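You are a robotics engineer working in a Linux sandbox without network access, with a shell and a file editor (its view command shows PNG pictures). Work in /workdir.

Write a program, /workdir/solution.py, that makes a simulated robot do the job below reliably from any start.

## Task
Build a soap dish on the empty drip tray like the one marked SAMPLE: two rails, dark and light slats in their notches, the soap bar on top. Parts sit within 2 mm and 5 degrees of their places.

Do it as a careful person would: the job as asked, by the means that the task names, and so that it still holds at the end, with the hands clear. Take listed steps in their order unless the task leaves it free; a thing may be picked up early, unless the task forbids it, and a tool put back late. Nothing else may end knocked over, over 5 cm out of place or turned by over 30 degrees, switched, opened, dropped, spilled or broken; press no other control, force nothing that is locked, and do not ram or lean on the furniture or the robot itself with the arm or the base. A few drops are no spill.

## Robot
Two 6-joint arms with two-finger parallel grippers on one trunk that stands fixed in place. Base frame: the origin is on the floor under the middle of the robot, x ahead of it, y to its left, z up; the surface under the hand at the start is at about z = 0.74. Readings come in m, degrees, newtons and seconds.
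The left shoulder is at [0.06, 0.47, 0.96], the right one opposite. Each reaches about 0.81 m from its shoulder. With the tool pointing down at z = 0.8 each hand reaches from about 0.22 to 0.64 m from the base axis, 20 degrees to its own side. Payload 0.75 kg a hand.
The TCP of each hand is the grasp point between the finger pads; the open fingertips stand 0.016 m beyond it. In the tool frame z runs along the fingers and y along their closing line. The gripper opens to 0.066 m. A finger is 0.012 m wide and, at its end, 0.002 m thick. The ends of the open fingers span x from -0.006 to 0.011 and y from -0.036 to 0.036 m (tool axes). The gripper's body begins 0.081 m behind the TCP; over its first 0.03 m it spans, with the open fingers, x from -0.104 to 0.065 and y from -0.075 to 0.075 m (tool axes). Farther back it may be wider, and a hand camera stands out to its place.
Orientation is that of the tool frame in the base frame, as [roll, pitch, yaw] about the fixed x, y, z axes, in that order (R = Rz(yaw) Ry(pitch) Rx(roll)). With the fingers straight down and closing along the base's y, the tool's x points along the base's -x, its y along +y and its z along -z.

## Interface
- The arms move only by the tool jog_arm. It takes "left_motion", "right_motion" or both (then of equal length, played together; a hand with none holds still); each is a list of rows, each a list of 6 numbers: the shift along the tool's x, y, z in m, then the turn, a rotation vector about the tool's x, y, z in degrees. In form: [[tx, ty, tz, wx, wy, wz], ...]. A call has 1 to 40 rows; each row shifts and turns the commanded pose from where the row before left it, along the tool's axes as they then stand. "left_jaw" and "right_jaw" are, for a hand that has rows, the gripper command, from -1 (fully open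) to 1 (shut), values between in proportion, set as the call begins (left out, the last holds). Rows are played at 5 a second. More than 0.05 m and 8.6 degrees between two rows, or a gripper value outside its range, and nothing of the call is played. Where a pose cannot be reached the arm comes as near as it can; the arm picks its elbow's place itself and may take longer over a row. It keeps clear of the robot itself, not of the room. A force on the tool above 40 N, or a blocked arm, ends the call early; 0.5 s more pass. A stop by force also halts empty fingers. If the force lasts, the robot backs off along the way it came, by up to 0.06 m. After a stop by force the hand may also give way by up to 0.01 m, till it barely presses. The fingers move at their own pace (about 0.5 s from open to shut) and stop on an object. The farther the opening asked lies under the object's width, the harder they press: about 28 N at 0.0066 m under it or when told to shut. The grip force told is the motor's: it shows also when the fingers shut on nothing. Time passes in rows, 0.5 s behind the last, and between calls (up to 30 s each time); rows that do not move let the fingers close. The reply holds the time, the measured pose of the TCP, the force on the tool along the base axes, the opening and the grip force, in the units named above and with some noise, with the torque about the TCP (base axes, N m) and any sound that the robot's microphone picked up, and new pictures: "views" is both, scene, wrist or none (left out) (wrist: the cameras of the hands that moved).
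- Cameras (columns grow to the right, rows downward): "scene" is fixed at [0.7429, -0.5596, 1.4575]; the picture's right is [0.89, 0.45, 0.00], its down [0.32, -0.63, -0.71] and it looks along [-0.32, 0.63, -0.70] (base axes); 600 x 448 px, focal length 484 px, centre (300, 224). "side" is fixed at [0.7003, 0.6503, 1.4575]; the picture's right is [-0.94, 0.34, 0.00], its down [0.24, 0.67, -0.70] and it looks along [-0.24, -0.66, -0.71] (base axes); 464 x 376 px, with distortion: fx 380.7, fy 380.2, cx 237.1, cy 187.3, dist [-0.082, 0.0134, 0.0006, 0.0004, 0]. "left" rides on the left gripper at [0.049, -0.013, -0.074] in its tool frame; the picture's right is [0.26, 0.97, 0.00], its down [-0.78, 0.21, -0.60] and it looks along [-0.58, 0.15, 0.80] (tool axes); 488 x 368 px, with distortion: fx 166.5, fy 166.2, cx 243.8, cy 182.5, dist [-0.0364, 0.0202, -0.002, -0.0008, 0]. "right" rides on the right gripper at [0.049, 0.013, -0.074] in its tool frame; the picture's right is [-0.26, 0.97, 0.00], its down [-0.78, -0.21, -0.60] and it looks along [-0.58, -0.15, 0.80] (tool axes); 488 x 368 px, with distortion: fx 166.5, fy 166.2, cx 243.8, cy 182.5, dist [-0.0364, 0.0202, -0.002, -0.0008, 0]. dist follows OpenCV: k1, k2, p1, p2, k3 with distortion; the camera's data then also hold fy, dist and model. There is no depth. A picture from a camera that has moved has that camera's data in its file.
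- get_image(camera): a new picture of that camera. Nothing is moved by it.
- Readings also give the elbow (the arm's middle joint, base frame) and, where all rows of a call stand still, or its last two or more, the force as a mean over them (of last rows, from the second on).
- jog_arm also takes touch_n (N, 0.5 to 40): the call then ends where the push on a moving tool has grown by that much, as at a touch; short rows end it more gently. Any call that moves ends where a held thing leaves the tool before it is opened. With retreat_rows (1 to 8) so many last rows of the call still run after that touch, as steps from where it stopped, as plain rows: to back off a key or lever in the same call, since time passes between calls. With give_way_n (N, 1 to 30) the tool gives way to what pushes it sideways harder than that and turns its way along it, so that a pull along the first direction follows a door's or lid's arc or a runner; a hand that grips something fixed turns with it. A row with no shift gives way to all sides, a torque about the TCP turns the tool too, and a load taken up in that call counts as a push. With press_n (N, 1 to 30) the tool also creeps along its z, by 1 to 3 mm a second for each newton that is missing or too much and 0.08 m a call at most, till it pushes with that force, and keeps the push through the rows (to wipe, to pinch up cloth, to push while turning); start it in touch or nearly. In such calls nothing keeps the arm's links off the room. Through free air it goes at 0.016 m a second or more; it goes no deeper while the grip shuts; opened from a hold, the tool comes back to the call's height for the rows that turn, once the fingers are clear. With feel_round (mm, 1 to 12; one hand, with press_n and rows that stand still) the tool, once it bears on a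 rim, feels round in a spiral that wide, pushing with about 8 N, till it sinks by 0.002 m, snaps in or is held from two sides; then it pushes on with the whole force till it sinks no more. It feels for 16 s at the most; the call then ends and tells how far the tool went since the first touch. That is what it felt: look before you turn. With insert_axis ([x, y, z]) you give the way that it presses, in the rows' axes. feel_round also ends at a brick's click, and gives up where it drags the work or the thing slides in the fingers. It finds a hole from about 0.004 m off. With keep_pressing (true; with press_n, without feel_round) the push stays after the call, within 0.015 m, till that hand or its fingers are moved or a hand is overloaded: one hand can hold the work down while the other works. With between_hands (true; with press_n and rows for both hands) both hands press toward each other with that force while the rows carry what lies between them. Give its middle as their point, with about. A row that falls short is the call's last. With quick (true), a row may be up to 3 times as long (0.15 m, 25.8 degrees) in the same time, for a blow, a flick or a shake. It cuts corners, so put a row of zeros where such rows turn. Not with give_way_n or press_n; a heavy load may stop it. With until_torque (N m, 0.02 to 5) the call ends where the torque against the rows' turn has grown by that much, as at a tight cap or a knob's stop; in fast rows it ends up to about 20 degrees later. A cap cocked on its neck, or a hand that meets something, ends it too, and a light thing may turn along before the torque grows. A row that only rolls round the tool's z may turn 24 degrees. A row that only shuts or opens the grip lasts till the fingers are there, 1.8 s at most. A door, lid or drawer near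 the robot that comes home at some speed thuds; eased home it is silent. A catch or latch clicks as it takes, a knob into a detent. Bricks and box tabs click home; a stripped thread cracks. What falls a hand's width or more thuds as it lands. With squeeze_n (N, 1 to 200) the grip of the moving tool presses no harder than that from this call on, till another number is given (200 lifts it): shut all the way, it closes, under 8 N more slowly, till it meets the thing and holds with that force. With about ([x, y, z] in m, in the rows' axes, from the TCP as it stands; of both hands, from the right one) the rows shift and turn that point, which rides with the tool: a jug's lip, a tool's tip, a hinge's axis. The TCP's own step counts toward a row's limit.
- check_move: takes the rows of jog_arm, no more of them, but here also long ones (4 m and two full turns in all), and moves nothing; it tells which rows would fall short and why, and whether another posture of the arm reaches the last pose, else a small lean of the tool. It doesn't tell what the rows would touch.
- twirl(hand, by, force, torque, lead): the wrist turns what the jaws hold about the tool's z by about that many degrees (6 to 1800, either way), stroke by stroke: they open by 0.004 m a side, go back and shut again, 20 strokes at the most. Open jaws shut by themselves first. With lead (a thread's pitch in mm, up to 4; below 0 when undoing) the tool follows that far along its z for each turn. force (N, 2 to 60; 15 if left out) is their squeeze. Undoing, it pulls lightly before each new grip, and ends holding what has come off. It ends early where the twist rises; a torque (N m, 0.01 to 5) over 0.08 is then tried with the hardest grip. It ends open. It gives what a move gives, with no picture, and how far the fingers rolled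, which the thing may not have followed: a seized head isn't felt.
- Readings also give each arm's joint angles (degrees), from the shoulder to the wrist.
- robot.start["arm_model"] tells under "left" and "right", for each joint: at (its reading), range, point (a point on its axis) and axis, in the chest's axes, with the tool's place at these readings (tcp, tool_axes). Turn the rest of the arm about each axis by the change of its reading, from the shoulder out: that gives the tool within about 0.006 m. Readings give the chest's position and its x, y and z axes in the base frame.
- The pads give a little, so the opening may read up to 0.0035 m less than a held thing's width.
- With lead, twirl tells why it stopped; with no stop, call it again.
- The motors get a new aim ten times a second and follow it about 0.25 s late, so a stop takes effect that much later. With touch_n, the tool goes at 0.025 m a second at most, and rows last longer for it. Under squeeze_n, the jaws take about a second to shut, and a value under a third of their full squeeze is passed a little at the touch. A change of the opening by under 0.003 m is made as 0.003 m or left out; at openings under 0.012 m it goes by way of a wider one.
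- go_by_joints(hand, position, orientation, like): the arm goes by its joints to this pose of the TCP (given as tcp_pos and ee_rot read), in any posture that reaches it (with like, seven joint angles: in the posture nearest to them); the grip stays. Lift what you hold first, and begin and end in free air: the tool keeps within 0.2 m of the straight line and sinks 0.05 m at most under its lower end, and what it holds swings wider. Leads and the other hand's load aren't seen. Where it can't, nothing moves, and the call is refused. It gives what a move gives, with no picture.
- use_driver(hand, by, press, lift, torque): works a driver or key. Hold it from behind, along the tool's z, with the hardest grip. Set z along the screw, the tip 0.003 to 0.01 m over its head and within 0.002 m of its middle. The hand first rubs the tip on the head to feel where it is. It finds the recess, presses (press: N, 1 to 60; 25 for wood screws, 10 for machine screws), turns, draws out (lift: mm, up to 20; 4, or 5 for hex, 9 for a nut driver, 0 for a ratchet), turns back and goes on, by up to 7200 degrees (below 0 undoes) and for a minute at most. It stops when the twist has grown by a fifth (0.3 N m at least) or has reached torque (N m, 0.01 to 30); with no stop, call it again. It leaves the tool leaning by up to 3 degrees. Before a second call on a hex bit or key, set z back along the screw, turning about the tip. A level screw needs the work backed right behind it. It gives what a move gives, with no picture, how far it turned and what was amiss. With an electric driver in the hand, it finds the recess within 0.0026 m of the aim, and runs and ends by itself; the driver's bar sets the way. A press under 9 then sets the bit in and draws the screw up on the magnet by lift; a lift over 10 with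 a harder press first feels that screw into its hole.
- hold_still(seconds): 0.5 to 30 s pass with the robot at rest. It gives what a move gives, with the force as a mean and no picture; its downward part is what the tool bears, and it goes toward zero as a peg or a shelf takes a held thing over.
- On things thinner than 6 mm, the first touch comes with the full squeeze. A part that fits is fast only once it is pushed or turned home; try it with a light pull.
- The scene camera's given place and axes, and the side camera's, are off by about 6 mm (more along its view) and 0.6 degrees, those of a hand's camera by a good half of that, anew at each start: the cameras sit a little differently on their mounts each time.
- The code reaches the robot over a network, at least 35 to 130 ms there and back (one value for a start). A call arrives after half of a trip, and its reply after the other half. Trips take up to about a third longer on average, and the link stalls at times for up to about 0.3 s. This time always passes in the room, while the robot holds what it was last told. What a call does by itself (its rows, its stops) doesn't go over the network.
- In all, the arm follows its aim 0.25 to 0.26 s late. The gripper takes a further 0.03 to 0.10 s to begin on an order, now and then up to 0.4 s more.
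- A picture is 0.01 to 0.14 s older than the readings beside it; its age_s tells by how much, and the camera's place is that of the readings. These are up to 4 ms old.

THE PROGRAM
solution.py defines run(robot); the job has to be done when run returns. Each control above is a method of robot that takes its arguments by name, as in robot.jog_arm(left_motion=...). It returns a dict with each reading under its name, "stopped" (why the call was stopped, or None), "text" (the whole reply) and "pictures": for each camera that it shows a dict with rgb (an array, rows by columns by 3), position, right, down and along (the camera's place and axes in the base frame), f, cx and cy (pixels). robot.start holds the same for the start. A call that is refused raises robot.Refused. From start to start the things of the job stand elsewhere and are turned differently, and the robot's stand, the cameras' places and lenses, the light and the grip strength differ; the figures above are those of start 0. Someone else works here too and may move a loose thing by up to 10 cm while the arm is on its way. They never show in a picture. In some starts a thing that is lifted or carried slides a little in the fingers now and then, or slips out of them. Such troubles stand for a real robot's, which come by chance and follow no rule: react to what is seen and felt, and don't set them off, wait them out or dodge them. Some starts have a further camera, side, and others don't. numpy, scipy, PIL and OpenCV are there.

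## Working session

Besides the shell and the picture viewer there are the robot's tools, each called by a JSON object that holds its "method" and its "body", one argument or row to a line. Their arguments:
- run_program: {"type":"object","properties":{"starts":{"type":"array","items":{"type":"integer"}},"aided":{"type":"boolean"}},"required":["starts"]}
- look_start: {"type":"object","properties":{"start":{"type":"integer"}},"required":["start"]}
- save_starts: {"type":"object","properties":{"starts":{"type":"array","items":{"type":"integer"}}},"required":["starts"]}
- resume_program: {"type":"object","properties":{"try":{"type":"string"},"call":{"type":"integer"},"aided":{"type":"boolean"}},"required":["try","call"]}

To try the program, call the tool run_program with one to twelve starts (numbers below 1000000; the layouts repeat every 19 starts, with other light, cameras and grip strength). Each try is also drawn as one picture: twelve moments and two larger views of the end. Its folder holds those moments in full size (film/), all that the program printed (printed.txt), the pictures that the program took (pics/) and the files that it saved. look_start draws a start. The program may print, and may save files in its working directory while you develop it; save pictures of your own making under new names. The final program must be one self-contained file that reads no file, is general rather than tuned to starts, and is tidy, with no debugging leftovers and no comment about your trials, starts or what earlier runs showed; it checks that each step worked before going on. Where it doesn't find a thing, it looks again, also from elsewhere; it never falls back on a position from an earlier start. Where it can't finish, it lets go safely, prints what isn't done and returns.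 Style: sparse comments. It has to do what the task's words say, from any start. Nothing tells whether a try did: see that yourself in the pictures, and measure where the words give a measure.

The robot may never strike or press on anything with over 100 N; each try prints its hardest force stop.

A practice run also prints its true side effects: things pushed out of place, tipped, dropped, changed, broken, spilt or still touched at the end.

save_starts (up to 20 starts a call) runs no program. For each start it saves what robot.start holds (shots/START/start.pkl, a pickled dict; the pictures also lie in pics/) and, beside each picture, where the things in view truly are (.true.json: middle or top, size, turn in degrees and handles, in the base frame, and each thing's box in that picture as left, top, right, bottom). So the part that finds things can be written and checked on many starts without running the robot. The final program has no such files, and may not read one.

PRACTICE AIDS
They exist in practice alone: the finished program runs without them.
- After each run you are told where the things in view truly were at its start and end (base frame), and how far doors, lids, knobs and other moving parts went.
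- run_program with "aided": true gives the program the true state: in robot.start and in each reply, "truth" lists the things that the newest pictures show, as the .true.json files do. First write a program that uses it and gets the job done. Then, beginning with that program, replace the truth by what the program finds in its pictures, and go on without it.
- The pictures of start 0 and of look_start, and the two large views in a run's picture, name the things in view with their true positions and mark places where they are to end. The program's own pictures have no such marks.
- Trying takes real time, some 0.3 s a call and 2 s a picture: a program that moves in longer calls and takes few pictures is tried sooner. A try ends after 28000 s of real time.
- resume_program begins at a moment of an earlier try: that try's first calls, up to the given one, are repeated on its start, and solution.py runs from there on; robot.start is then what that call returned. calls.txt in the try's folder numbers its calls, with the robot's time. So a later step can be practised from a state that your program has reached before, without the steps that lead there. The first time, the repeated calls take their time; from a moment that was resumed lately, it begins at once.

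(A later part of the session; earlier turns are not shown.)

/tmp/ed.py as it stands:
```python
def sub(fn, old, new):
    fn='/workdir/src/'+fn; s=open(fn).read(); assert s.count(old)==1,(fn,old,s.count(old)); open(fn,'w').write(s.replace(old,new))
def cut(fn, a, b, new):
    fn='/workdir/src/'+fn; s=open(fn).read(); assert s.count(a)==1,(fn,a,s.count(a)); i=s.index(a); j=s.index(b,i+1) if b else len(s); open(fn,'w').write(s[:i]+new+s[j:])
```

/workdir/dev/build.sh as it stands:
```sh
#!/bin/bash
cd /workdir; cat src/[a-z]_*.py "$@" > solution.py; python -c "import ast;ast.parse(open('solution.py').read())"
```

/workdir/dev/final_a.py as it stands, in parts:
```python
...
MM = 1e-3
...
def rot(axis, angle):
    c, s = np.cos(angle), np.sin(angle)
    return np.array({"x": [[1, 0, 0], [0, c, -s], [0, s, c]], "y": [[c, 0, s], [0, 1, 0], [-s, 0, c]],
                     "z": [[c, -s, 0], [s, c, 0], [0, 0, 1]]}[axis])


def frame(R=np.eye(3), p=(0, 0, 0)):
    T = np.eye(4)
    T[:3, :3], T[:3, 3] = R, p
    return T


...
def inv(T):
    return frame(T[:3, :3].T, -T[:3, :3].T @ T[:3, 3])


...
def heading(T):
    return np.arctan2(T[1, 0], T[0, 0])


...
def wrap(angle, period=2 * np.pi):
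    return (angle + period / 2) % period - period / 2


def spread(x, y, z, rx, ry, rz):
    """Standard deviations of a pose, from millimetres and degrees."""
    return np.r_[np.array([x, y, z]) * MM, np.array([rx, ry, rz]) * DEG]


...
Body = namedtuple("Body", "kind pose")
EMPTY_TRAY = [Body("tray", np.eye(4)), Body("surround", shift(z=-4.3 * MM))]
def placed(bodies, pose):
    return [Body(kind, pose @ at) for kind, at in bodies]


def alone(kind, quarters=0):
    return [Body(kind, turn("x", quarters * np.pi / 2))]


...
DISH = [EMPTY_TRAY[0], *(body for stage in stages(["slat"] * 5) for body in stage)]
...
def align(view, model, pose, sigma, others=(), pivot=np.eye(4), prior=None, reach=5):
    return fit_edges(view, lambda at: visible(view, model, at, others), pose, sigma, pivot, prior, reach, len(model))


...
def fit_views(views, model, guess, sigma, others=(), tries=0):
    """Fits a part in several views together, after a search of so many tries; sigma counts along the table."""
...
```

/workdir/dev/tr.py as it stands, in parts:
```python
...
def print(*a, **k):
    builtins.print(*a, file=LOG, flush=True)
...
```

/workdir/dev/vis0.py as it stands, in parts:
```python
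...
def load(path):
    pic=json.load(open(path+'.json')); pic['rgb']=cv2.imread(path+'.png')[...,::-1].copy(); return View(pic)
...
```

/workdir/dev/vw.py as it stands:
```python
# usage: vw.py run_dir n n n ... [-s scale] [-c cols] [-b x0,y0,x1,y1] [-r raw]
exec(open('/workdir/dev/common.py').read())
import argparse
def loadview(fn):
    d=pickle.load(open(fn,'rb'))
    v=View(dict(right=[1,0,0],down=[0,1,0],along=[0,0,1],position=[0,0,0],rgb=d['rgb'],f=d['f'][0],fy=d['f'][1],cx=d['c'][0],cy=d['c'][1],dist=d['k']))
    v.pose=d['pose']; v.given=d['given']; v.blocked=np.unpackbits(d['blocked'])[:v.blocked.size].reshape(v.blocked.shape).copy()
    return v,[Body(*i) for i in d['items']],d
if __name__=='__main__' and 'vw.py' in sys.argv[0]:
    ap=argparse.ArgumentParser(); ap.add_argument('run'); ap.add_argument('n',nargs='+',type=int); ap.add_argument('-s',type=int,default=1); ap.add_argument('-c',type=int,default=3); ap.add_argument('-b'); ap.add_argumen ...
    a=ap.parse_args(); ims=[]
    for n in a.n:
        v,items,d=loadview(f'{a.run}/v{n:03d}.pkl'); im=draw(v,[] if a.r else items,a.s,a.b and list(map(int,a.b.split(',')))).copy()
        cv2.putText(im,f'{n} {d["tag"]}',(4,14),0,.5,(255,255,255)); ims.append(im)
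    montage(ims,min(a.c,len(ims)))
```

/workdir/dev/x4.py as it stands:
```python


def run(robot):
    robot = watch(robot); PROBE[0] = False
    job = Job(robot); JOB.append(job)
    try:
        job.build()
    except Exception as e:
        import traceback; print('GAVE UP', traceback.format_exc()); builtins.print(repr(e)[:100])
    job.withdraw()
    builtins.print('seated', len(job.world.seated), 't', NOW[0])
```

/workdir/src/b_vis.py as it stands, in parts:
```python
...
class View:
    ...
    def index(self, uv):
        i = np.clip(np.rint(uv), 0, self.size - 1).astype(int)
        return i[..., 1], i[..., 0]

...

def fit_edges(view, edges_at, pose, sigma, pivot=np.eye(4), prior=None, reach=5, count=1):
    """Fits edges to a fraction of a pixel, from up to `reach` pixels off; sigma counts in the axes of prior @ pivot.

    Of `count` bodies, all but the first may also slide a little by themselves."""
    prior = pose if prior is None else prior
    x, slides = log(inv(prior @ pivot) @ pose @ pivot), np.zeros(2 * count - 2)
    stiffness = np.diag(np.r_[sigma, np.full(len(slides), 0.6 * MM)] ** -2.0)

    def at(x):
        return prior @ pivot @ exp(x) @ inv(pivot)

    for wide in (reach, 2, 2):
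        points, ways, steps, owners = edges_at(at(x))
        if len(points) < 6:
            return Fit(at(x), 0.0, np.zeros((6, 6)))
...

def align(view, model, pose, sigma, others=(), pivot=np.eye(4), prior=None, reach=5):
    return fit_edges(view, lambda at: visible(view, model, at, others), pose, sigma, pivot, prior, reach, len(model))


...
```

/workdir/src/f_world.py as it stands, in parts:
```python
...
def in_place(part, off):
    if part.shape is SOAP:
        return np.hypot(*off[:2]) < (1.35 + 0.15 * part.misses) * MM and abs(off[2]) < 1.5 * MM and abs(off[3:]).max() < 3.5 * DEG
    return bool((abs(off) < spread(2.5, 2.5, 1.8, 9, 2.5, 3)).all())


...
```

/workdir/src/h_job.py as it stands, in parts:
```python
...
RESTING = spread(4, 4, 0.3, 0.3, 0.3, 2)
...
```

View /workdir/dev/z.png

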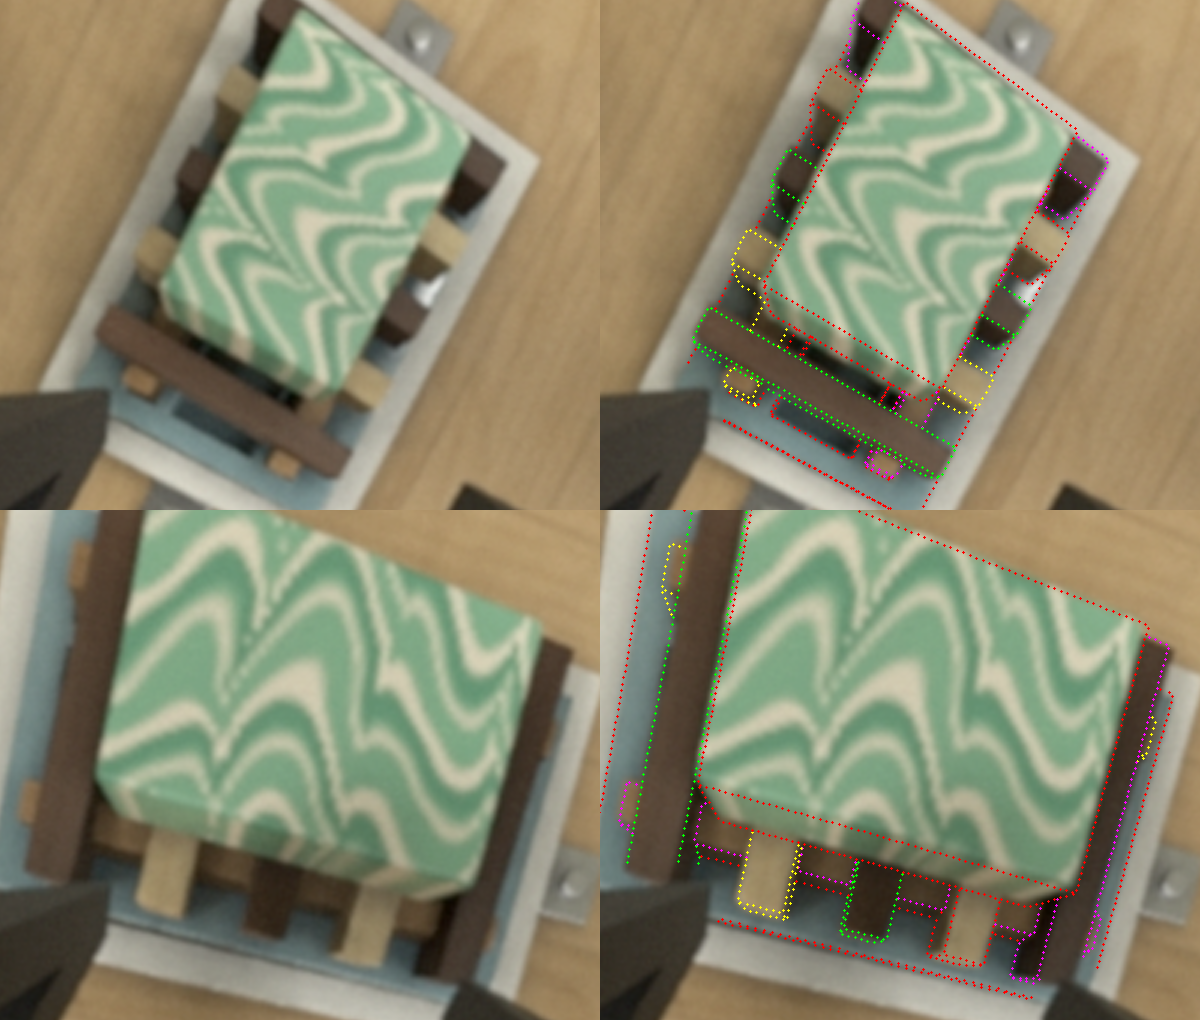

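```bash
cd /workdir; cat > dev/t61.py <<'E'
exec(open('/workdir/dev/vw.py').read().split("if __name__")[0])
def trace(*a): pass
cases=pickle.load(open('dev/soapcases.pkl','rb'))
def case(run,tr):
    V=[loadview(f'{run}/{n}.pkl') for n in tr]; d=V[-1][2]
    T={t['name']:t for t in d['truth']}
    names=[t for t in d['truth']]
    tray=np.array(T['drip tray']['centre']) if 'drip tray' in T else None
    slats=np.mean([t['centre'] for t in names if 'slat' in t['name']],0); rails=np.mean([t['centre'] for t in names if 'rail' in t['name']],0)
    soap=np.array(T['spearmint soap bar']['centre'])
    seats=[Body(k,s) for k,p,s in d['parts'] if s is not None and k!='soap']
    return [v[0] for v in V],d,seats,soap,tray,slats,rails
def current(views,d,seats):
    place=d['tray']@DISH[-1].pose; others=placed(EMPTY_TRAY+seats,d['tray'])
    fit=fit_views(views,alone('soap'),place,RESTING,others)
    singles=[(fit_views([v],alone('soap'),place,RESTING,others).pose-place)[:2,3]/MM for v in views]
    return (fit.pose-place)[:2,3]/MM,singles
if __name__=='__main__':
    R=[]
    for run,tr in cases:
        views,d,seats,soap,tray,slats,rails=case(run,tr)
        vis,singles=current(views,d,seats); s=1 if d['busy']=='left' else -1
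        tt=(soap-tray)[:2]/MM if tray is not None else np.full(2,np.nan)
        R.append([s,*vis,*tt,*(soap-slats)[:2]/MM,*singles[0],*singles[1]])
        print(run[5:].ljust(14),s,'vis',vis,'tray',tt,'slats',(soap-slats)[:2]/MM,'singles',singles[0],singles[1])
    R=np.array(R); R[:,2::2]*=R[:,:1]
    for nm,a in (('both',1),('v0',7),('v1',9)):
        for rn,b in (('tray',3),('slats',5)):
            e=R[:,a:a+2]-R[:,b:b+2]; print(nm,rn,'mean',np.nanmean(e,0),'sd',np.nanstd(e,0))
    print('true vs tray mean',np.nanmean(R[:,3:5],0),np.nanstd(R[:,3:5],0),'vis',R[:,1:3].mean(0),R[:,1:3].std(0),'v0-v1 sd',(R[:,7:9]-R[:,9:11]).std(0))
E
python3 dev/t61.py
```

```text
031_start32    1 vis [-0.09  0.91] tray [0. 0.] slats [0.  0.8] singles [-0.16  0.85] [-0.01  0.96]
031_start33    -1 vis [0.24 1.27] tray [1. 1.] slats [1. 1.] singles [0.6  1.47] [-0.22  1.09]
031_start36    -1 vis [ 0.07 -0.66] tray [1. 0.] slats [ 0.  -0.2] singles [-0.08 -0.32] [ 0.22 -0.93]
031_start57    1 vis [ 1.27 -0.49] tray [2. 0.] slats [2. 0.] singles [ 1.32 -0.49] [ 1.2  -0.48]
031_start58    -1 vis [0.49 0.09] tray [-1. -1.] slats [ 0. -0.] singles [0.38 0.13] [0.61 0.06]
031_start59    1 vis [ 1.09 -0.74] tray [ 1. -1.] slats [ 0. -1.] singles [ 1.08 -0.53] [ 1.12 -0.89]
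031_start60    1 vis [ 0.4  -0.65] tray [0. 0.] slats [-0.2  0. ] singles [ 0.27 -0.88] [ 0.56 -0.52]
031_start62    -1 vis [0.85 0.46] tray [1. 0.] slats [0.8 0.4] singles [0.84 0.35] [0.87 0.53]
031_start63    1 vis [-0.54  0.04] tray [0. 0.] slats [ 0. -0.] singles [-0.5  -0.12] [-0.59  0.14]
034_start61    -1 vis [-0.37  0.58] tray [-1.  1.] slats [-0.4  1. ] singles [-0.34  0.68] [-0.4  0.5]
034_start64    -1 vis [-0.55 -0.07] tray [-1.  1.] slats [-0.6 -0. ] singles [-0.56  0.2 ] [-0.54 -0.29]
034_start65    1 vis [ 0.29 -0.06] tray [ 1. -1.] slats [0. 0.] singles [ 0.36 -0.17] [0.18 0.05]
034_start66    1 vis [0.6  0.24] tray [0. 1.] slats [0. 1.] singles [-0.23  0.08] [1.43 0.38]
034_start67    1 vis [-0.8  -0.31] tray [-1.  0.] slats [-1.  -0.4] singles [-1.01 -0.21] [-0.59 -0.37]
034_start68    1 vis [ 0.41 -0.35] tray [1. 1.] slats [0.2 0. ] singles [ 0.28 -0.21] [ 0.55 -0.44]
034_start69    -1 vis [0.24 0.72] tray [1. 0.] slats [1. 0.] singles [0.16 0.48] [0.3  0.87]
034_start70    -1 vis [ 0.35 -0.06] tray [0. 0.] slats [ 0. -0.] singles [0.49 0.19] [ 0.2  -0.24]
034_start71    -1 vis [0.26 0.36] tray [1. 1.] slats [0.  0.2] singles [0.06 0.53] [0.48 0.25]
034_start72    -1 vis [-0.09  0.12] tray [1. 0.] slats [0.6 0.2] singles [0.02 0.14] [-0.2  0.1]
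034_start75    1 vis [-0.54  0.2 ] tray [0. 0.] slats [-0.6  0.2] singles [-0.31  0.11] [-0.82  0.28]
035_start104   1 vis [0.27 0.25] tray [1. 1.] slats [1. 1.] singles [0.39 0.11] [0.15 0.34]
035_start123   1 vis [ 0.2 -0.4] tray [-1.  0.] slats [-0.4  0. ] singles [-0.45 -0.31] [ 0.81 -0.42]
035_start206   -1 vis [0.08 0.53] tray [0. 1.] slats [0. 1.] singles [0.12 0.65] [0.03 0.43]
035_start307   1 vis [ 0.18 -0.08] tray [0. 0.] slats [0.2 0.2] singles [-0.23 -0.26] [0.61 0.04]
035_start408   1 vis [-0.07 -0.11] tray [0. 0.] slats [0.2 0. ] singles [-0.51  0.13] [ 0.35 -0.26]
035_start509   -1 vis [-0.1   0.19] tray [0. 1.] slats [-0.2  0.6] singles [-0.2   0.19] [-0.    0.19]
035_start610   -1 vis [-0.11  0.29] tray [0. 0.] slats [-0.8  0. ] singles [-0.19  0.24] [-0.02  0.33]
035_start711   -1 vis [-1.41 -0.05] tray [-1.  0.] slats [-1.2 -0.4] singles [-1.16  0.07] [-1.69 -0.15]
035_start73    -1 vis [0.35 0.85] tray [0. 0.] slats [-0.8  0.6] singles [0.3  0.88] [0.42 0.81]
035_start74    -1 vis [0.81 0.6 ] tray [0. 0.] slats [-1.  1.] singles [1.03 0.74] [0.56 0.49]
035_start812   -1 vis [ 1.09 -0.32] tray [1. 0.] slats [ 0.4 -1. ] singles [0.89 0.06] [ 1.3  -0.61]
035_start913   -1 vis [0.56 0.46] tray [1. 0.] slats [1.  0.8] singles [0.73 0.28] [0.35 0.57]
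036_start123   1 vis [ 2.07 -0.39] tray [2. 0.] slats [2.2 0.8] singles [ 1.93 -0.26] [ 2.17 -0.49]
036_start123   1 vis [1.78 0.36] tray [2. 0.] slats [1.8 1. ] singles [1.42 0.29] [2.13 0.43]
036_start123   1 vis [ 1.26 -0.17] tray [ 1. -1.] slats [0.8 0. ] singles [ 1.12 -0.25] [ 1.4  -0.09]
036_start28    1 vis [0.9  0.81] tray [1. 2.] slats [1. 2.] singles [0.6  0.87] [1.17 0.77]
036_start33    -1 vis [0.12 0.  ] tray [0. 0.] slats [0.  0.4] singles [0.15 0.01] [ 0.04 -0.02]
036_start47    1 vis [ 2.  -0.3] tray [1. 0.] slats [0.8 0. ] singles [ 1.48 -0.24] [ 2.49 -0.33]
036_start47    1 vis [-0.69  0.29] tray [-1.  1.] slats [-1.2  1. ] singles [-1.28  0.65] [-0.13  0.07]
036_start60    1 vis [ 1.21 -0.41] tray [1. 0.] slats [ 0.  -0.2] singles [ 1.13 -0.59] [ 1.31 -0.3 ]
036_start711   1 vis [1.06 0.45] tray [1. 0.] slats [1.4 0. ] singles [1.75 1.36] [0.45 0.08]
036_start711   -1 vis [0.36 0.37] tray [0. 0.] slats [0.4 0. ] singles [0.43 0.39] [0.28 0.34]
both tray mean [-0.01 -0.11] sd [0.57 0.6 ]
both slats mean [ 0.17 -0.18] sd [0.58 0.43]
v0 tray mean [-0.09 -0.13] sd [0.54 0.6 ]
v0 slats mean [ 0.09 -0.2 ] sd [0.56 0.49]
v1 tray mean [ 0.06 -0.08] sd [0.73 0.65]
v1 slats mean [ 0.24 -0.15] sd [0.72 0.45]
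true vs tray mean [ 0.38 -0.05] [0.84 0.65] vis [ 0.37 -0.16] [0.73 0.44] v0-v1 sd [0.55 0.34]
```

```bash
cd /workdir; cat > dev/t62.py <<'E'
exec(open('/workdir/dev/t61.py').read().split("if __name__")[0])
import copy as C
def joint(v,d,seats,rounds=3):
    v=C.copy(v); place=d['tray']@DISH[-1].pose; others=placed(EMPTY_TRAY+seats,d['tray'])
    pose=fit_views([v],alone('soap'),place,RESTING,others).pose
    for _ in range(rounds):
        rel=inv(d['tray'])@pose; rel=frame(rot('z',heading(rel)),(*rel[:2,3],DISH[-1].pose[2,3]))
        f=align(v,EMPTY_TRAY+seats+[Body('soap',rel)],d['tray'],spread(2,2,2,.7,.7,.7),reach=2)
        v.pose=d['tray']@inv(f.pose)@v.pose
        pose=fit_views([v],alone('soap'),d['tray']@rel,RESTING,others).pose
    return (pose-place)[:2,3]/MM
def refit(v,d,seats):
    v=C.copy(v); place=d['tray']@DISH[-1].pose; others=placed(EMPTY_TRAY+seats,d['tray'])
    pose=fit_views([v],alone('soap'),place,RESTING,others).pose
    f=align(v,EMPTY_TRAY+seats,d['tray'],spread(2,2,2,.7,.7,.7),[Body('soap',pose)],reach=2)
    v.pose=d['tray']@inv(f.pose)@v.pose
    return (fit_views([v],alone('soap'),pose,RESTING,others).pose-place)[:2,3]/MM
R={k:[] for k in ('cur','refit','joint1','joint3')}; TT=[]
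for run,tr in cases:
    views,d,seats,soap,tray,slats,rails=case(run,tr); s=1 if d['busy']=='left' else -1
    R['cur'].append(np.array(current(views,d,seats)[1])*[1,s])
    R['refit'].append(np.array([refit(v,d,seats) for v in views])*[1,s])
    R['joint1'].append(np.array([joint(v,d,seats,1) for v in views])*[1,s])
    R['joint3'].append(np.array([joint(v,d,seats) for v in views])*[1,s])
    TT.append(np.array([(soap-tray)[:2],(soap-slats)[:2]])/MM*[1,s])
TT=np.array(TT)
for k,r in R.items():
    r=np.array(r); m=r.mean(1)
    print(k,'v0-v1',(r[:,0]-r[:,1]).mean(0),(r[:,0]-r[:,1]).std(0),'| tray',(m-TT[:,0]).mean(0),(m-TT[:,0]).std(0),'| slats',(m-TT[:,1]).mean(0),(m-TT[:,1]).std(0))
E
time python3 dev/t62.py
```

```text
Traceback (most recent call last):
  File "/workdir/dev/t62.py", line 1, in <module>
    exec(open('/workdir/dev/t61.py').read().split("if __name__")[0])
    ~~~~^^^^^^^^^^^^^^^^^^^^^^^^^^^^^^^^^^^^^^^^^^^^^^^^^^^^^^^^^^^^
  File "<string>", line 1
    exec(open('/workdir/dev/vw.py').read().split("
                                                 ^
SyntaxError: unterminated string literal (detected at line 1)

real	0m0.052s
user	0m0.038s
sys	0m0.007s
```

```bash
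cd /workdir; sed -i '1s/.*/exec(open("\/workdir\/dev\/t61.py").read().rsplit("if __name__",1)[0])/' dev/t62.py; time python3 dev/t62.py
```

```text
cur v0-v1 [-0.15 -0.05] [0.55 0.34] | tray [-0.02 -0.11] [0.58 0.6 ] | slats [ 0.16 -0.17] [0.58 0.44]
refit v0-v1 [-0.11 -0.07] [0.6  0.38] | tray [-0.02 -0.12] [0.58 0.62] | slats [ 0.16 -0.19] [0.58 0.44]
joint1 v0-v1 [-0.15 -0.04] [0.61 0.37] | tray [-0.   -0.12] [0.58 0.61] | slats [ 0.18 -0.19] [0.57 0.43]
joint3 v0-v1 [-0.15 -0.03] [0.62 0.4 ] | tray [-0.   -0.13] [0.58 0.62] | slats [ 0.18 -0.19] [0.57 0.43]
real	2m31.996s
user	3m31.942s
sys	0m1.207s
```

```bash
cd /workdir; cat > dev/t63.py <<'E'
exec(open("/workdir/dev/t61.py").read().rsplit("if __name__",1)[0])
import copy as C, inspect
src=open('src/b_vis.py').read(); i=src.index('def fit_edges'); j=src.index('def align')
code=src[i:j].replace("stiffness = np.diag(np.r_[sigma, np.full(len(slides), 0.6 * MM)] ** -2.0)","stiffness = STIFF(sigma, count)")
exec(code)
from scipy.linalg import block_diag
MODE=[None]; MODEL=[None]
def STIFF(sigma,count):
    if count==1: return np.diag(sigma**-2.0)
    own,common,sur=MODE[0]
    cov=np.eye(2*count-2)*own**2; cov[:2,:2]=np.eye(2)*sur**2
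    n=count-2; cov[2:,2:]+=np.kron(np.ones((n,n)),np.diag([common**2,0.7*common**2]))
    return block_diag(np.diag(sigma**-2.0),np.linalg.inv(cov*MM**2))
def est(v,d,seats):
    v=C.copy(v); place=d['tray']@DISH[-1].pose; others=placed(EMPTY_TRAY+seats,d['tray'])
    f=align(v,EMPTY_TRAY+seats,d['tray'],spread(2,2,2,.7,.7,.7),[Body('soap',place)],reach=2)
    v.pose=d['tray']@inv(f.pose)@v.pose
    return (fit_views([v],alone('soap'),place,RESTING,others).pose-place)[:2,3]/MM
modes=[(.6,0,.6),(.35,.6,.6),(.35,.6,2),(.35,2,2),(.35,2,.05),(.35,.01,2)]
R={k:[] for k in modes}; TT=[]
for run,tr in cases:
    views,d,seats,soap,tray,slats,rails=case(run,tr); s=1 if d['busy']=='left' else -1
    for m in modes:
        MODE[0]=m; R[m].append(np.array([est(v,d,seats) for v in views])*[1,s])
    t0=np.array([round((tray[0]-.588)/.05)*.05+.588,round((tray[1]+.02)/.05)*.05-.02])
    TT.append(np.array([(soap-tray)[:2],(soap-slats)[:2],soap[:2]-t0])/MM*[1,s])
TT=np.array(TT); print('true',TT.mean(0),TT.std(0))
for k,r in R.items():
    r=np.array(r); m=r.mean(1)
    print(k,'v0-v1',(r[:,0]-r[:,1]).std(0),'| tray',(m-TT[:,0]).mean(0),(m-TT[:,0]).std(0),'| slats',(m-TT[:,1]).std(0),'| start',(m-TT[:,2]).mean(0),(m-TT[:,2]).std(0))
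E
time python3 dev/t63.py
```

```text
true [[ 0.38 -0.05]
 [ 0.2   0.02]
 [ 0.81 -0.02]] [[0.84 0.65]
 [0.81 0.65]
 [0.85 1.01]]
(0.6, 0, 0.6) v0-v1 [0.55 0.36] | tray [-0.05 -0.12] [0.58 0.62] | slats [0.6  0.44] | start [-0.48 -0.14] [0.59 0.99]
(0.35, 0.6, 0.6) v0-v1 [0.56 0.49] | tray [-0.02 -0.14] [0.58 0.53] | slats [0.61 0.44] | start [-0.45 -0.17] [0.56 0.91]
(0.35, 0.6, 2) v0-v1 [0.58 0.4 ] | tray [-0.06 -0.16] [0.56 0.54] | slats [0.56 0.46] | start [-0.49 -0.18] [0.64 0.92]
(0.35, 2, 2) v0-v1 [0.77 0.47] | tray [ 0.09 -0.19] [0.6 0.5] | slats [0.65 0.51] | start [-0.33 -0.21] [0.56 0.88]
(0.35, 2, 0.05) v0-v1 [0.48 0.88] | tray [ 0.17 -0.1 ] [0.74 0.47] | slats [0.8  0.48] | start [-0.26 -0.13] [0.42 0.85]
(0.35, 0.01, 2) v0-v1 [0.57 0.25] | tray [-0.09 -0.16] [0.57 0.64] | slats [0.56 0.43] | start [-0.52 -0.19] [0.67 1.  ]
real	2m26.833s
user	3m13.028s
sys	0m1.655s
```

```bash
cd /workdir; cat > dev/t64.py <<'E'
exec(open("/workdir/dev/t61.py").read().rsplit("if __name__",1)[0])
out=[]
for run,tr in cases:
    views,d,seats,soap,tray,slats,rails=case(run,tr)
    t0=np.array([round((tray[0]-.588)/.05)*.05+.588,round((tray[1]+.02)/.05)*.05-.02])
    P=[(np.array(t['centre'])-tray)[:2]/MM for t in d['truth'] if 'slat' in t['name'] or 'rail' in t['name']]
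    worst=max(np.hypot(p[0]-(np.sign(p[0])*27 if abs(p[0])>15 else 0),wrap(p[1],26)) for p in P)
    out.append('%s %s %s %.1f'%(run[14:],((tray[:2]-t0)/MM).round().astype(int),((slats-tray)[:2]/MM).round(1),worst))
print(' | '.join(out))
E
python3 dev/t64.py; cat start0/pics/000_scene.true.json 2>/dev/null | head -c 600; ls start0 start0/pics; python3 - <<'E'
import json,glob
f=sorted(glob.glob('/workdir/shots/*/pics/*scene.true.json'))[0]
d=json.load(open(f)); print(type(d), (d.keys() if isinstance(d,dict) else [t['name'] for t in d]))
E
```

```text
32 [0 1] [ 0.  -0.8] 1.0 | 33 [1 1] [0. 0.] 0.0 | 36 [0 1] [1.  0.2] 1.4 | 57 [-1  0] [0. 0.] 0.0 | 58 [1 1] [-1. -1.] 1.4 | 59 [1 1] [1. 0.] 1.0 | 60 [1 0] [0.2 0. ] 1.0 | 62 [0 0] [ 0.2 -0.4] 1.4 | 63 [ 1 -1] [0. 0.] 0.0 | 61 [ 0 -1] [-0.6  0. ] 1.0 | 64 [1 0] [-0.4  1. ] 1.4 | 65 [-1  1] [ 1. -1.] 1.4 | 66 [1 0] [0. 0.] 0.0 | 67 [0 0] [0.  0.4] 1.4 | 68 [0 0] [0.8 1. ] 1.4 | 69 [-1 -1] [0. 0.] 1.0 | 70 [1 1] [0. 0.] 0.0 | 71 [-1  1] [1.  0.8] 1.4 | 72 [-1  0] [ 0.4 -0.2] 1.4 | 75 [1 0] [ 0.6 -0.2] 1.4 | 104 [0 0] [0. 0.] 1.0 | 123 [1 1] [-0.6  0. ] 1.4 | 206 [1 1] [0. 0.] 0.0 | 307 [ 0 -1] [-0.2 -0.2] 1.0 | 408 [1 1] [-0.2  0. ] 1.0 | 509 [0 0] [0.2 0.4] 1.0 | 610 [1 0] [0.8 0. ] 1.0 | 711 [0 0] [0.2 0.4] 1.0 | 73 [1 1] [ 0.8 -0.6] 1.4 | 74 [1 0] [ 1. -1.] 1.4 | 812 [1 1] [0.6 1. ] 1.4 | 913 [1 1] [ 0.  -0.8] 1.0 | 123 [0 1] [-0.2 -0.8] 1.4 | 123 [0 1] [ 0.2 -1. ] 1.4 | 123 [0 1] [ 0.2 -1. ] 1.4 | 28 [0 0] [0. 0.] 1.0 | 33 [1 1] [ 0.  -0.4] 1.0 | 47 [1 1] [0.2 0. ] 1.0 | 47 [1 1] [0.2 0. ] 1.0 | 60 [1 1] [1.  0.2] 1.4 | 711 [ 1 -1] [-0.4  0. ] 1.0 | 711 [ 1 -1] [-0.4  0. ] 1.0
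start0:
pics

start0/pics:
000_left.json
000_left.png
000_right.json
000_right.png
000_scene.json
000_scene.png
000_side.json
000_side.png
<class 'dict'> dict_keys(['time_s', 'things'])
```

```bash
cd /workdir; python3 - <<'E'
import sys; sys.path.insert(0,'/tmp')
from ed import *
sub('f_world.py','(1.35 + 0.15 * part.misses)','(1.2 + 0.15 * part.misses)')
E
dev/final.sh; python3 -c "import solution"; cp solution.py dev/final_b.py
```

```text
unused globals ['run']
unused attributes set()
1881 lines; longest 143 False False
```

{"method": "run_program", "body": {
  "starts": [1017,1018,1019,1020,1021,1022,1023,1024,1025,1035,1054,1073]
}}

```text
start 1017: the program ran to its end; ended at 835 s after 320 calls; force stops 0; side effects: none; picture: runs/038_start1017/film.png
truly, at the start (base frame, m): notched rail middle [0.413, -0.196, 0.75], turned 12.0 degrees; notched rail middle [0.495, -0.125, 0.75], turned 19.0 degrees; dark slat middle [0.286, 0.168, 0.749], turned -140.0 degrees; light slat middle [0.535, 0.298, 0.749], turned -156.0 degrees; dark slat middle [0.434, 0.002, 0.749], turned -81.0 degrees; light slat middle [0.335, 0.045, 0.749], turned 48.0 degrees; dark slat middle [0.405, 0.144, 0.749], turned -81.0 degrees; spearmint soap bar middle [0.664, 0.319, 0.752], turned 3.0 degrees; rosemary scent bottle middle [0.448, -0.255, 0.788], turned -87.0 degrees; spearmint scent bottle middle [0.538, -0.235, 0.788], turned -86.0 degrees; drip tray middle [0.588, 0.08, 0.748], turned -90.0 degrees; eucalyptus scent bottle middle [0.633, -0.265, 0.788], turned -96.0 degrees
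truly, at the end (base frame, m): notched rail middle [0.562, 0.081, 0.758], turned -90.0 degrees; notched rail middle [0.616, 0.08, 0.758], turned -90.0 degrees; dark slat middle [0.589, 0.028, 0.767], turned 0.0 degrees; light slat middle [0.59, 0.107, 0.767], turned 180.0 degrees; dark slat middle [0.589, 0.08, 0.767], turned -1.0 degrees; light slat middle [0.589, 0.055, 0.767], turned 0.0 degrees; dark slat middle [0.589, 0.132, 0.767], turned 0.0 degrees; spearmint soap bar middle [0.589, 0.08, 0.788], turned -90.0 degrees; rosemary scent bottle middle [0.448, -0.255, 0.788], turned -87.0 degrees; spearmint scent bottle middle [0.538, -0.235, 0.788], turned -86.0 degrees; eucalyptus scent bottle middle [0.633, -0.265, 0.788], turned -96.0 degrees
The soap dish is built.

start 1018: the program ran to its end; ended at 802 s after 312 calls; force stops 0; side effects: none; picture: runs/038_start1018/film.png
truly, at the start (base frame, m): notched rail middle [0.359, -0.132, 0.75], turned -3.0 degrees; notched rail middle [0.623, -0.094, 0.75], turned 162.0 degrees; dark slat middle [0.351, 0.242, 0.749], turned -163.0 degrees; light slat middle [0.615, 0.262, 0.749], turned -6.0 degrees; dark slat middle [0.342, 0.164, 0.749], turned 92.0 degrees; light slat middle [0.464, -0.003, 0.749], turned -90.0 degrees; dark slat middle [0.516, 0.203, 0.749], turned 18.0 degrees; spearmint soap bar middle [0.725, 0.224, 0.752], turned 0.0 degrees; drip tray middle [0.588, 0.08, 0.748], turned -90.0 degrees; rosemary scent bottle middle [0.448, -0.255, 0.788], turned -87.0 degrees; spearmint scent bottle middle [0.538, -0.235, 0.788], turned -86.0 degrees
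truly, at the end (base frame, m): notched rail middle [0.614, 0.08, 0.758], turned 89.0 degrees; notched rail middle [0.56, 0.081, 0.758], turned 89.0 degrees; dark slat middle [0.588, 0.133, 0.767], turned 179.0 degrees; light slat middle [0.588, 0.106, 0.767], turned -2.0 degrees; dark slat middle [0.586, 0.028, 0.767], turned -2.0 degrees; light slat middle [0.587, 0.055, 0.767], turned -2.0 degrees; dark slat middle [0.587, 0.081, 0.767], turned -2.0 degrees; spearmint soap bar middle [0.588, 0.081, 0.788], turned -90.0 degrees; rosemary scent bottle middle [0.448, -0.255, 0.788], turned -87.0 degrees; spearmint scent bottle middle [0.538, -0.235, 0.788], turned -86.0 degrees; eucalyptus scent bottle middle [0.633, -0.265, 0.788], turned -96.0 degrees
The soap dish is built.

start 1019: the program ran to its end; ended at 837 s after 309 calls; force stops 0; side effects: none; picture: runs/038_start1019/film.png
truly, at the start (base frame, m): notched rail middle [0.481, -0.279, 0.75], turned -94.0 degrees; notched rail middle [0.624, 0.114, 0.75], turned -91.0 degrees; dark slat middle [0.39, -0.18, 0.749], turned -17.0 degrees; light slat middle [0.434, -0.078, 0.749], turned -116.0 degrees; dark slat middle [0.512, 0.18, 0.749], turned -99.0 degrees; light slat middle [0.573, 0.158, 0.749], turned -73.0 degrees; dark slat middle [0.35, 0.04, 0.749], turned 63.0 degrees; spearmint soap bar middle [0.476, 0.081, 0.752], turned 12.0 degrees; rosemary scent bottle middle [0.448, -0.405, 0.788], turned -87.0 degrees; spearmint scent bottle middle [0.538, -0.385, 0.788], turned -86.0 degrees; drip tray middle [0.588, -0.07, 0.748], turned -90.0 degrees; eucalyptus scent bottle middle [0.633, -0.415, 0.788], turned -96.0 degrees
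truly, at the end (base frame, m): notched rail middle [0.562, -0.069, 0.758], turned 90.0 degrees; notched rail middle [0.616, -0.069, 0.758], turned 90.0 degrees; dark slat middle [0.589, -0.069, 0.767], turned -180.0 degrees; light slat middle [0.589, -0.095, 0.767], turned -180.0 degrees; dark slat middle [0.589, -0.017, 0.767], turned 0.0 degrees; light slat middle [0.589, -0.043, 0.767], turned 0.0 degrees; dark slat middle [0.589, -0.121, 0.767], turned 0.0 degrees; spearmint soap bar middle [0.59, -0.069, 0.788], turned 90.0 degrees; rosemary scent bottle middle [0.448, -0.405, 0.788], turned -87.0 degrees; spearmint scent bottle middle [0.538, -0.385, 0.788], turned -86.0 degrees; eucalyptus scent bottle middle [0.633, -0.415, 0.788], turned -96.0 degrees
The soap dish is built.

start 1020: the program ran to its end; ended at 916 s after 371 calls; force stops 0; side effects: none; picture: runs/038_start1020/film.png
truly, at the start (base frame, m): notched rail middle [0.368, 0.042, 0.75], turned -87.0 degrees; notched rail middle [0.581, -0.209, 0.75], turned -56.0 degrees; dark slat middle [0.478, 0.236, 0.749], turned 148.0 degrees; light slat middle [0.469, -0.116, 0.749], turned 5.0 degrees; dark slat middle [0.42, -0.196, 0.749], turned 118.0 degrees; light slat middle [0.322, 0.151, 0.749], turned -92.0 degrees; dark slat middle [0.615, 0.205, 0.749], turned 21.0 degrees; spearmint soap bar middle [0.447, 0.111, 0.752], turned -28.0 degrees; rosemary scent bottle middle [0.448, -0.355, 0.788], turned -87.0 degrees; drip tray middle [0.588, -0.02, 0.748], turned -90.0 degrees
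truly, at the end (base frame, m): notched rail middle [0.562, -0.019, 0.758], turned -90.0 degrees; notched rail middle [0.616, -0.019, 0.758], turned 90.0 degrees; dark slat middle [0.59, -0.071, 0.767], turned 0.0 degrees; light slat middle [0.59, -0.045, 0.767], turned 0.0 degrees; dark slat middle [0.59, -0.019, 0.767], turned -180.0 degrees; light slat middle [0.59, 0.007, 0.767], turned -180.0 degrees; dark slat middle [0.59, 0.033, 0.767], turned 0.0 degrees; spearmint soap bar middle [0.59, -0.019, 0.788], turned 89.0 degrees; rosemary scent bottle middle [0.448, -0.355, 0.788], turned -87.0 degrees; spearmint scent bottle middle [0.538, -0.335, 0.788], turned -86.0 degrees; eucalyptus scent bottle middle [0.633, -0.365, 0.788], turned -96.0 degrees
The soap dish is built.

start 1021: the program ran to its end; ended at 788 s after 294 calls; force stops 0; side effects: none; picture: runs/038_start1021/film.png
truly, at the start (base frame, m): notched rail middle [0.307, -0.133, 0.75], turned 157.0 degrees; notched rail middle [0.619, -0.195, 0.75], turned -138.0 degrees; dark slat middle [0.464, 0.061, 0.749], turned 97.0 degrees; light slat middle [0.293, 0.056, 0.749], turned -84.0 degrees; dark slat middle [0.399, 0.196, 0.749], turned 96.0 degrees; light slat middle [0.504, 0.104, 0.749], turned 79.0 degrees; dark slat middle [0.474, -0.083, 0.749], turned 120.0 degrees; spearmint soap bar middle [0.628, 0.152, 0.752], turned 11.0 degrees; rosemary scent bottle middle [0.448, -0.355, 0.788], turned -87.0 degrees; spearmint scent bottle middle [0.538, -0.335, 0.788], turned -86.0 degrees; eucalyptus scent bottle middle [0.633, -0.365, 0.788], turned -96.0 degrees; drip tray middle [0.588, -0.02, 0.748], turned -90.0 degrees
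truly, at the end (base frame, m): notched rail middle [0.562, -0.019, 0.758], turned 90.0 degrees; notched rail middle [0.616, -0.019, 0.758], turned -90.0 degrees; dark slat middle [0.59, -0.071, 0.767], turned 0.0 degrees; light slat middle [0.59, -0.045, 0.767], turned 180.0 degrees; dark slat middle [0.59, 0.033, 0.767], turned 0.0 degrees; light slat middle [0.59, 0.007, 0.767], turned -180.0 degrees; dark slat middle [0.59, -0.019, 0.767], turned 0.0 degrees; spearmint soap bar middle [0.588, -0.018, 0.788], turned 90.0 degrees; rosemary scent bottle middle [0.448, -0.355, 0.788], turned -87.0 degrees; spearmint scent bottle middle [0.538, -0.335, 0.788], turned -86.0 degrees; eucalyptus scent bottle middle [0.633, -0.365, 0.788], turned -96.0 degrees
The soap dish is built.

start 1022: the program ran to its end; ended at 735 s after 286 calls; force stops 0; side effects: none; picture: runs/038_start1022/film.png
truly, at the start (base frame, m): notched rail middle [0.418, 0.028, 0.75], turned -103.0 degrees; notched rail middle [0.344, -0.197, 0.75], turned -150.0 degrees; dark slat middle [0.464, -0.187, 0.749], turned 85.0 degrees; light slat middle [0.308, 0.042, 0.749], turned -122.0 degrees; dark slat middle [0.339, 0.177, 0.749], turned -87.0 degrees; light slat middle [0.436, -0.101, 0.749], turned -172.0 degrees; dark slat middle [0.438, 0.216, 0.749], turned 12.0 degrees; spearmint soap bar middle [0.521, 0.11, 0.752], turned -135.0 degrees; drip tray middle [0.588, -0.07, 0.748], turned -90.0 degrees; rosemary scent bottle middle [0.448, -0.405, 0.788], turned -87.0 degrees; spearmint scent bottle middle [0.538, -0.385, 0.788], turned -86.0 degrees
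truly, at the end (base frame, m): notched rail middle [0.614, -0.069, 0.758], turned -90.0 degrees; notched rail middle [0.56, -0.069, 0.758], turned 90.0 degrees; dark slat middle [0.587, -0.069, 0.767], turned 0.0 degrees; light slat middle [0.587, -0.043, 0.767], turned 180.0 degrees; dark slat middle [0.587, -0.121, 0.767], turned 180.0 degrees; light slat middle [0.587, -0.095, 0.767], turned 179.0 degrees; dark slat middle [0.588, -0.017, 0.767], turned 0.0 degrees; spearmint soap bar middle [0.588, -0.069, 0.788], turned -90.0 degrees; rosemary scent bottle middle [0.448, -0.405, 0.788], turned -87.0 degrees; spearmint scent bottle middle [0.538, -0.385, 0.788], turned -86.0 degrees; eucalyptus scent bottle middle [0.633, -0.415, 0.788], turned -96.0 degrees
The soap dish is built.

start 1023: the program ran to its end; ended at 758 s after 283 calls; force stops 0; side effects: none; picture: runs/038_start1023/film.png
truly, at the start (base frame, m): notched rail middle [0.455, -0.264, 0.75], turned 128.0 degrees; notched rail middle [0.627, -0.22, 0.75], turned -165.0 degrees; dark slat middle [0.396, -0.155, 0.749], turned -44.0 degrees; light slat middle [0.478, 0.093, 0.749], turned 108.0 degrees; dark slat middle [0.383, 0.048, 0.749], turned 136.0 degrees; light slat middle [0.495, -0.078, 0.749], turned -93.0 degrees; dark slat middle [0.578, 0.14, 0.749], turned 175.0 degrees; spearmint soap bar middle [0.435, -0.063, 0.752], turned -91.0 degrees; rosemary scent bottle middle [0.448, -0.405, 0.788], turned -87.0 degrees; spearmint scent bottle middle [0.538, -0.385, 0.788], turned -86.0 degrees; drip tray middle [0.588, -0.07, 0.748], turned -90.0 degrees; eucalyptus scent bottle middle [0.633, -0.415, 0.788], turned -96.0 degrees
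truly, at the end (base frame, m): notched rail middle [0.614, -0.07, 0.758], turned -90.0 degrees; notched rail middle [0.56, -0.07, 0.758], turned -90.0 degrees; dark slat middle [0.587, -0.07, 0.767], turned 180.0 degrees; light slat middle [0.588, -0.044, 0.767], turned 180.0 degrees; dark slat middle [0.588, -0.122, 0.767], turned 0.0 degrees; light slat middle [0.587, -0.096, 0.767], turned 180.0 degrees; dark slat middle [0.588, -0.018, 0.767], turned 180.0 degrees; spearmint soap bar middle [0.587, -0.07, 0.788], turned -90.0 degrees; rosemary scent bottle middle [0.448, -0.405, 0.788], turned -87.0 degrees; spearmint scent bottle middle [0.538, -0.385, 0.788], turned -86.0 degrees; eucalyptus scent bottle middle [0.633, -0.415, 0.788], turned -96.0 degrees
The soap dish is built.

start 1024: the program ran to its end; ended at 792 s after 305 calls; force stops 0; side effects: none; picture: runs/038_start1024/film.png
truly, at the start (base frame, m): notched rail middle [0.401, -0.265, 0.75], turned -2.0 degrees; notched rail middle [0.542, -0.212, 0.75], turned -121.0 degrees; dark slat middle [0.484, 0.084, 0.749], turned -172.0 degrees; light slat middle [0.446, 0.014, 0.749], turned 75.0 degrees; dark slat middle [0.368, -0.082, 0.749], turned -3.0 degrees; light slat middle [0.436, -0.136, 0.749], turned 18.0 degrees; dark slat middle [0.374, 0.153, 0.749], turned -25.0 degrees; spearmint soap bar middle [0.559, 0.186, 0.752], turned -71.0 degrees; rosemary scent bottle middle [0.448, -0.355, 0.788], turned -87.0 degrees; spearmint scent bottle middle [0.538, -0.335, 0.788], turned -86.0 degrees; drip tray middle [0.588, -0.02, 0.748], turned -90.0 degrees
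truly, at the end (base frame, m): notched rail middle [0.561, -0.018, 0.758], turned 90.0 degrees; notched rail middle [0.615, -0.019, 0.758], turned -90.0 degrees; dark slat middle [0.588, -0.071, 0.767], turned 180.0 degrees; light slat middle [0.588, 0.008, 0.767], turned 180.0 degrees; dark slat middle [0.588, -0.019, 0.767], turned 180.0 degrees; light slat middle [0.588, -0.044, 0.767], turned 0.0 degrees; dark slat middle [0.588, 0.033, 0.767], turned 179.0 degrees; spearmint soap bar middle [0.588, -0.019, 0.788], turned 90.0 degrees; rosemary scent bottle middle [0.448, -0.355, 0.788], turned -87.0 degrees; spearmint scent bottle middle [0.538, -0.335, 0.788], turned -86.0 degrees; eucalyptus scent bottle middle [0.633, -0.365, 0.788], turned -96.0 degrees
The soap dish is built.

start 1025: the program ran to its end; ended at 824 s after 322 calls; force stops 0; side effects: none; picture: runs/038_start1025/film.png
truly, at the start (base frame, m): notched rail middle [0.594, -0.166, 0.75], turned 150.0 degrees; notched rail middle [0.338, -0.168, 0.75], turned -24.0 degrees; dark slat middle [0.501, 0.276, 0.749], turned 135.0 degrees; light slat middle [0.564, -0.104, 0.749], turned -6.0 degrees; dark slat middle [0.448, 0.12, 0.749], turned 2.0 degrees; light slat middle [0.431, -0.103, 0.749], turned -16.0 degrees; dark slat middle [0.429, 0.033, 0.749], turned 93.0 degrees; spearmint soap bar middle [0.459, 0.181, 0.752], turned 164.0 degrees; rosemary scent bottle middle [0.448, -0.305, 0.788], turned -87.0 degrees; spearmint scent bottle middle [0.538, -0.285, 0.788], turned -86.0 degrees; drip tray middle [0.588, 0.03, 0.748], turned -90.0 degrees; eucalyptus scent bottle middle [0.633, -0.315, 0.788], turned -96.0 degrees
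truly, at the end (base frame, m): notched rail middle [0.562, 0.031, 0.758], turned -90.0 degrees; notched rail middle [0.616, 0.03, 0.758], turned 89.0 degrees; dark slat middle [0.589, 0.03, 0.767], turned 180.0 degrees; light slat middle [0.589, 0.004, 0.767], turned 0.0 degrees; dark slat middle [0.59, 0.082, 0.767], turned 0.0 degrees; light slat middle [0.589, 0.056, 0.767], turned 0.0 degrees; dark slat middle [0.589, -0.022, 0.767], turned 0.0 degrees; spearmint soap bar middle [0.589, 0.03, 0.788], turned 90.0 degrees; rosemary scent bottle middle [0.448, -0.305, 0.788], turned -87.0 degrees; spearmint scent bottle middle [0.538, -0.285, 0.788], turned -86.0 degrees; eucalyptus scent bottle middle [0.633, -0.315, 0.788], turned -96.0 degrees
The soap dish is built.

start 1035: the program ran to its end; ended at 886 s after 378 calls; force stops 0; side effects: none; picture: runs/038_start1035/film.png
truly, at the start (base frame, m): notched rail middle [0.383, -0.133, 0.75], turned 18.0 degrees; notched rail middle [0.514, 0.003, 0.75], turned 93.0 degrees; dark slat middle [0.376, 0.299, 0.749], turned 141.0 degrees; light slat middle [0.512, 0.156, 0.749], turned -122.0 degrees; dark slat middle [0.377, 0.203, 0.749], turned -93.0 degrees; light slat middle [0.497, 0.264, 0.749], turned 37.0 degrees; dark slat middle [0.347, -0.007, 0.749], turned -2.0 degrees; spearmint soap bar middle [0.685, 0.319, 0.752], turned -104.0 degrees; rosemary scent bottle middle [0.498, -0.255, 0.788], turned -87.0 degrees; spearmint scent bottle middle [0.588, -0.235, 0.788], turned -86.0 degrees; drip tray middle [0.638, 0.08, 0.748], turned -90.0 degrees; eucalyptus scent bottle middle [0.683, -0.265, 0.788], turned -96.0 degrees
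truly, at the end (base frame, m): notched rail middle [0.665, 0.08, 0.758], turned -90.0 degrees; notched rail middle [0.611, 0.08, 0.758], turned 90.0 degrees; dark slat middle [0.638, 0.132, 0.767], turned 0.0 degrees; light slat middle [0.637, 0.054, 0.767], turned 179.0 degrees; dark slat middle [0.638, 0.08, 0.767], turned 179.0 degrees; light slat middle [0.638, 0.106, 0.767], turned 0.0 degrees; dark slat middle [0.637, 0.028, 0.767], turned 0.0 degrees; spearmint soap bar middle [0.638, 0.08, 0.788], turned -90.0 degrees; rosemary scent bottle middle [0.498, -0.255, 0.788], turned -87.0 degrees; spearmint scent bottle middle [0.588, -0.235, 0.788], turned -86.0 degrees
The soap dish is built.

start 1054: the program ran to its end; ended at 1171 s after 444 calls; force stops 0; side effects: none; picture: runs/038_start1054/film.png
truly, at the start (base frame, m): notched rail middle [0.383, -0.133, 0.75], turned 18.0 degrees; notched rail middle [0.514, 0.003, 0.75], turned 93.0 degrees; dark slat middle [0.376, 0.299, 0.749], turned 141.0 degrees; light slat middle [0.512, 0.156, 0.749], turned -122.0 degrees; dark slat middle [0.377, 0.203, 0.749], turned -93.0 degrees; light slat middle [0.497, 0.264, 0.749], turned 37.0 degrees; dark slat middle [0.347, -0.007, 0.749], turned -2.0 degrees; spearmint soap bar middle [0.685, 0.319, 0.752], turned -104.0 degrees; rosemary scent bottle middle [0.498, -0.255, 0.788], turned -87.0 degrees; spearmint scent bottle middle [0.588, -0.235, 0.788], turned -86.0 degrees; drip tray middle [0.638, 0.08, 0.748], turned -90.0 degrees
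truly, at the end (base frame, m): notched rail middle [0.666, 0.081, 0.758], turned -90.0 degrees; notched rail middle [0.612, 0.081, 0.758], turned 90.0 degrees; dark slat middle [0.639, 0.081, 0.767], turned 0.0 degrees; light slat middle [0.639, 0.055, 0.767], turned 0.0 degrees; dark slat middle [0.64, 0.133, 0.767], turned 180.0 degrees; light slat middle [0.639, 0.107, 0.767], turned 0.0 degrees; dark slat middle [0.639, 0.029, 0.767], turned 0.0 degrees; spearmint soap bar middle [0.639, 0.081, 0.788], turned 90.0 degrees; rosemary scent bottle middle [0.498, -0.255, 0.788], turned -87.0 degrees; spearmint scent bottle middle [0.588, -0.235, 0.788], turned -86.0 degrees
The soap dish is built.

start 1073: the program ran to its end; ended at 1331 s after 544 calls; force stops 0; side effects: none; picture: runs/038_start1073/film.png
truly, at the start (base frame, m): notched rail middle [0.383, -0.133, 0.75], turned 18.0 degrees; notched rail middle [0.514, 0.003, 0.75], turned 93.0 degrees; dark slat middle [0.376, 0.299, 0.749], turned 141.0 degrees; light slat middle [0.512, 0.156, 0.749], turned -122.0 degrees; dark slat middle [0.377, 0.203, 0.749], turned -93.0 degrees; light slat middle [0.497, 0.264, 0.749], turned 37.0 degrees; dark slat middle [0.347, -0.007, 0.749], turned -2.0 degrees; spearmint soap bar middle [0.685, 0.319, 0.752], turned -104.0 degrees; rosemary scent bottle middle [0.498, -0.255, 0.788], turned -87.0 degrees; drip tray middle [0.638, 0.08, 0.748], turned -90.0 degrees; spearmint scent bottle middle [0.588, -0.235, 0.788], turned -86.0 degrees
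truly, at the end (base frame, m): notched rail middle [0.664, 0.08, 0.758], turned -91.0 degrees; notched rail middle [0.61, 0.081, 0.758], turned 89.0 degrees; dark slat middle [0.638, 0.133, 0.767], turned -2.0 degrees; light slat middle [0.637, 0.055, 0.767], turned 178.0 degrees; dark slat middle [0.637, 0.081, 0.767], turned 179.0 degrees; light slat middle [0.638, 0.107, 0.767], turned -1.0 degrees; dark slat middle [0.637, 0.029, 0.767], turned 178.0 degrees; spearmint soap bar middle [0.637, 0.082, 0.788], turned 90.0 degrees; rosemary scent bottle middle [0.498, -0.255, 0.788], turned -87.0 degrees; spearmint scent bottle middle [0.588, -0.235, 0.788], turned -86.0 degrees
The soap dish is built.
```

```bash
cd /workdir; dev/build.sh dev/tr.py dev/x4.py; ls runs/038_start1073; cat runs/038_start1073/printed.txt
```

```text
calls.txt
film
film.png
pics
printed.txt
solution.py
The soap dish is built.
```

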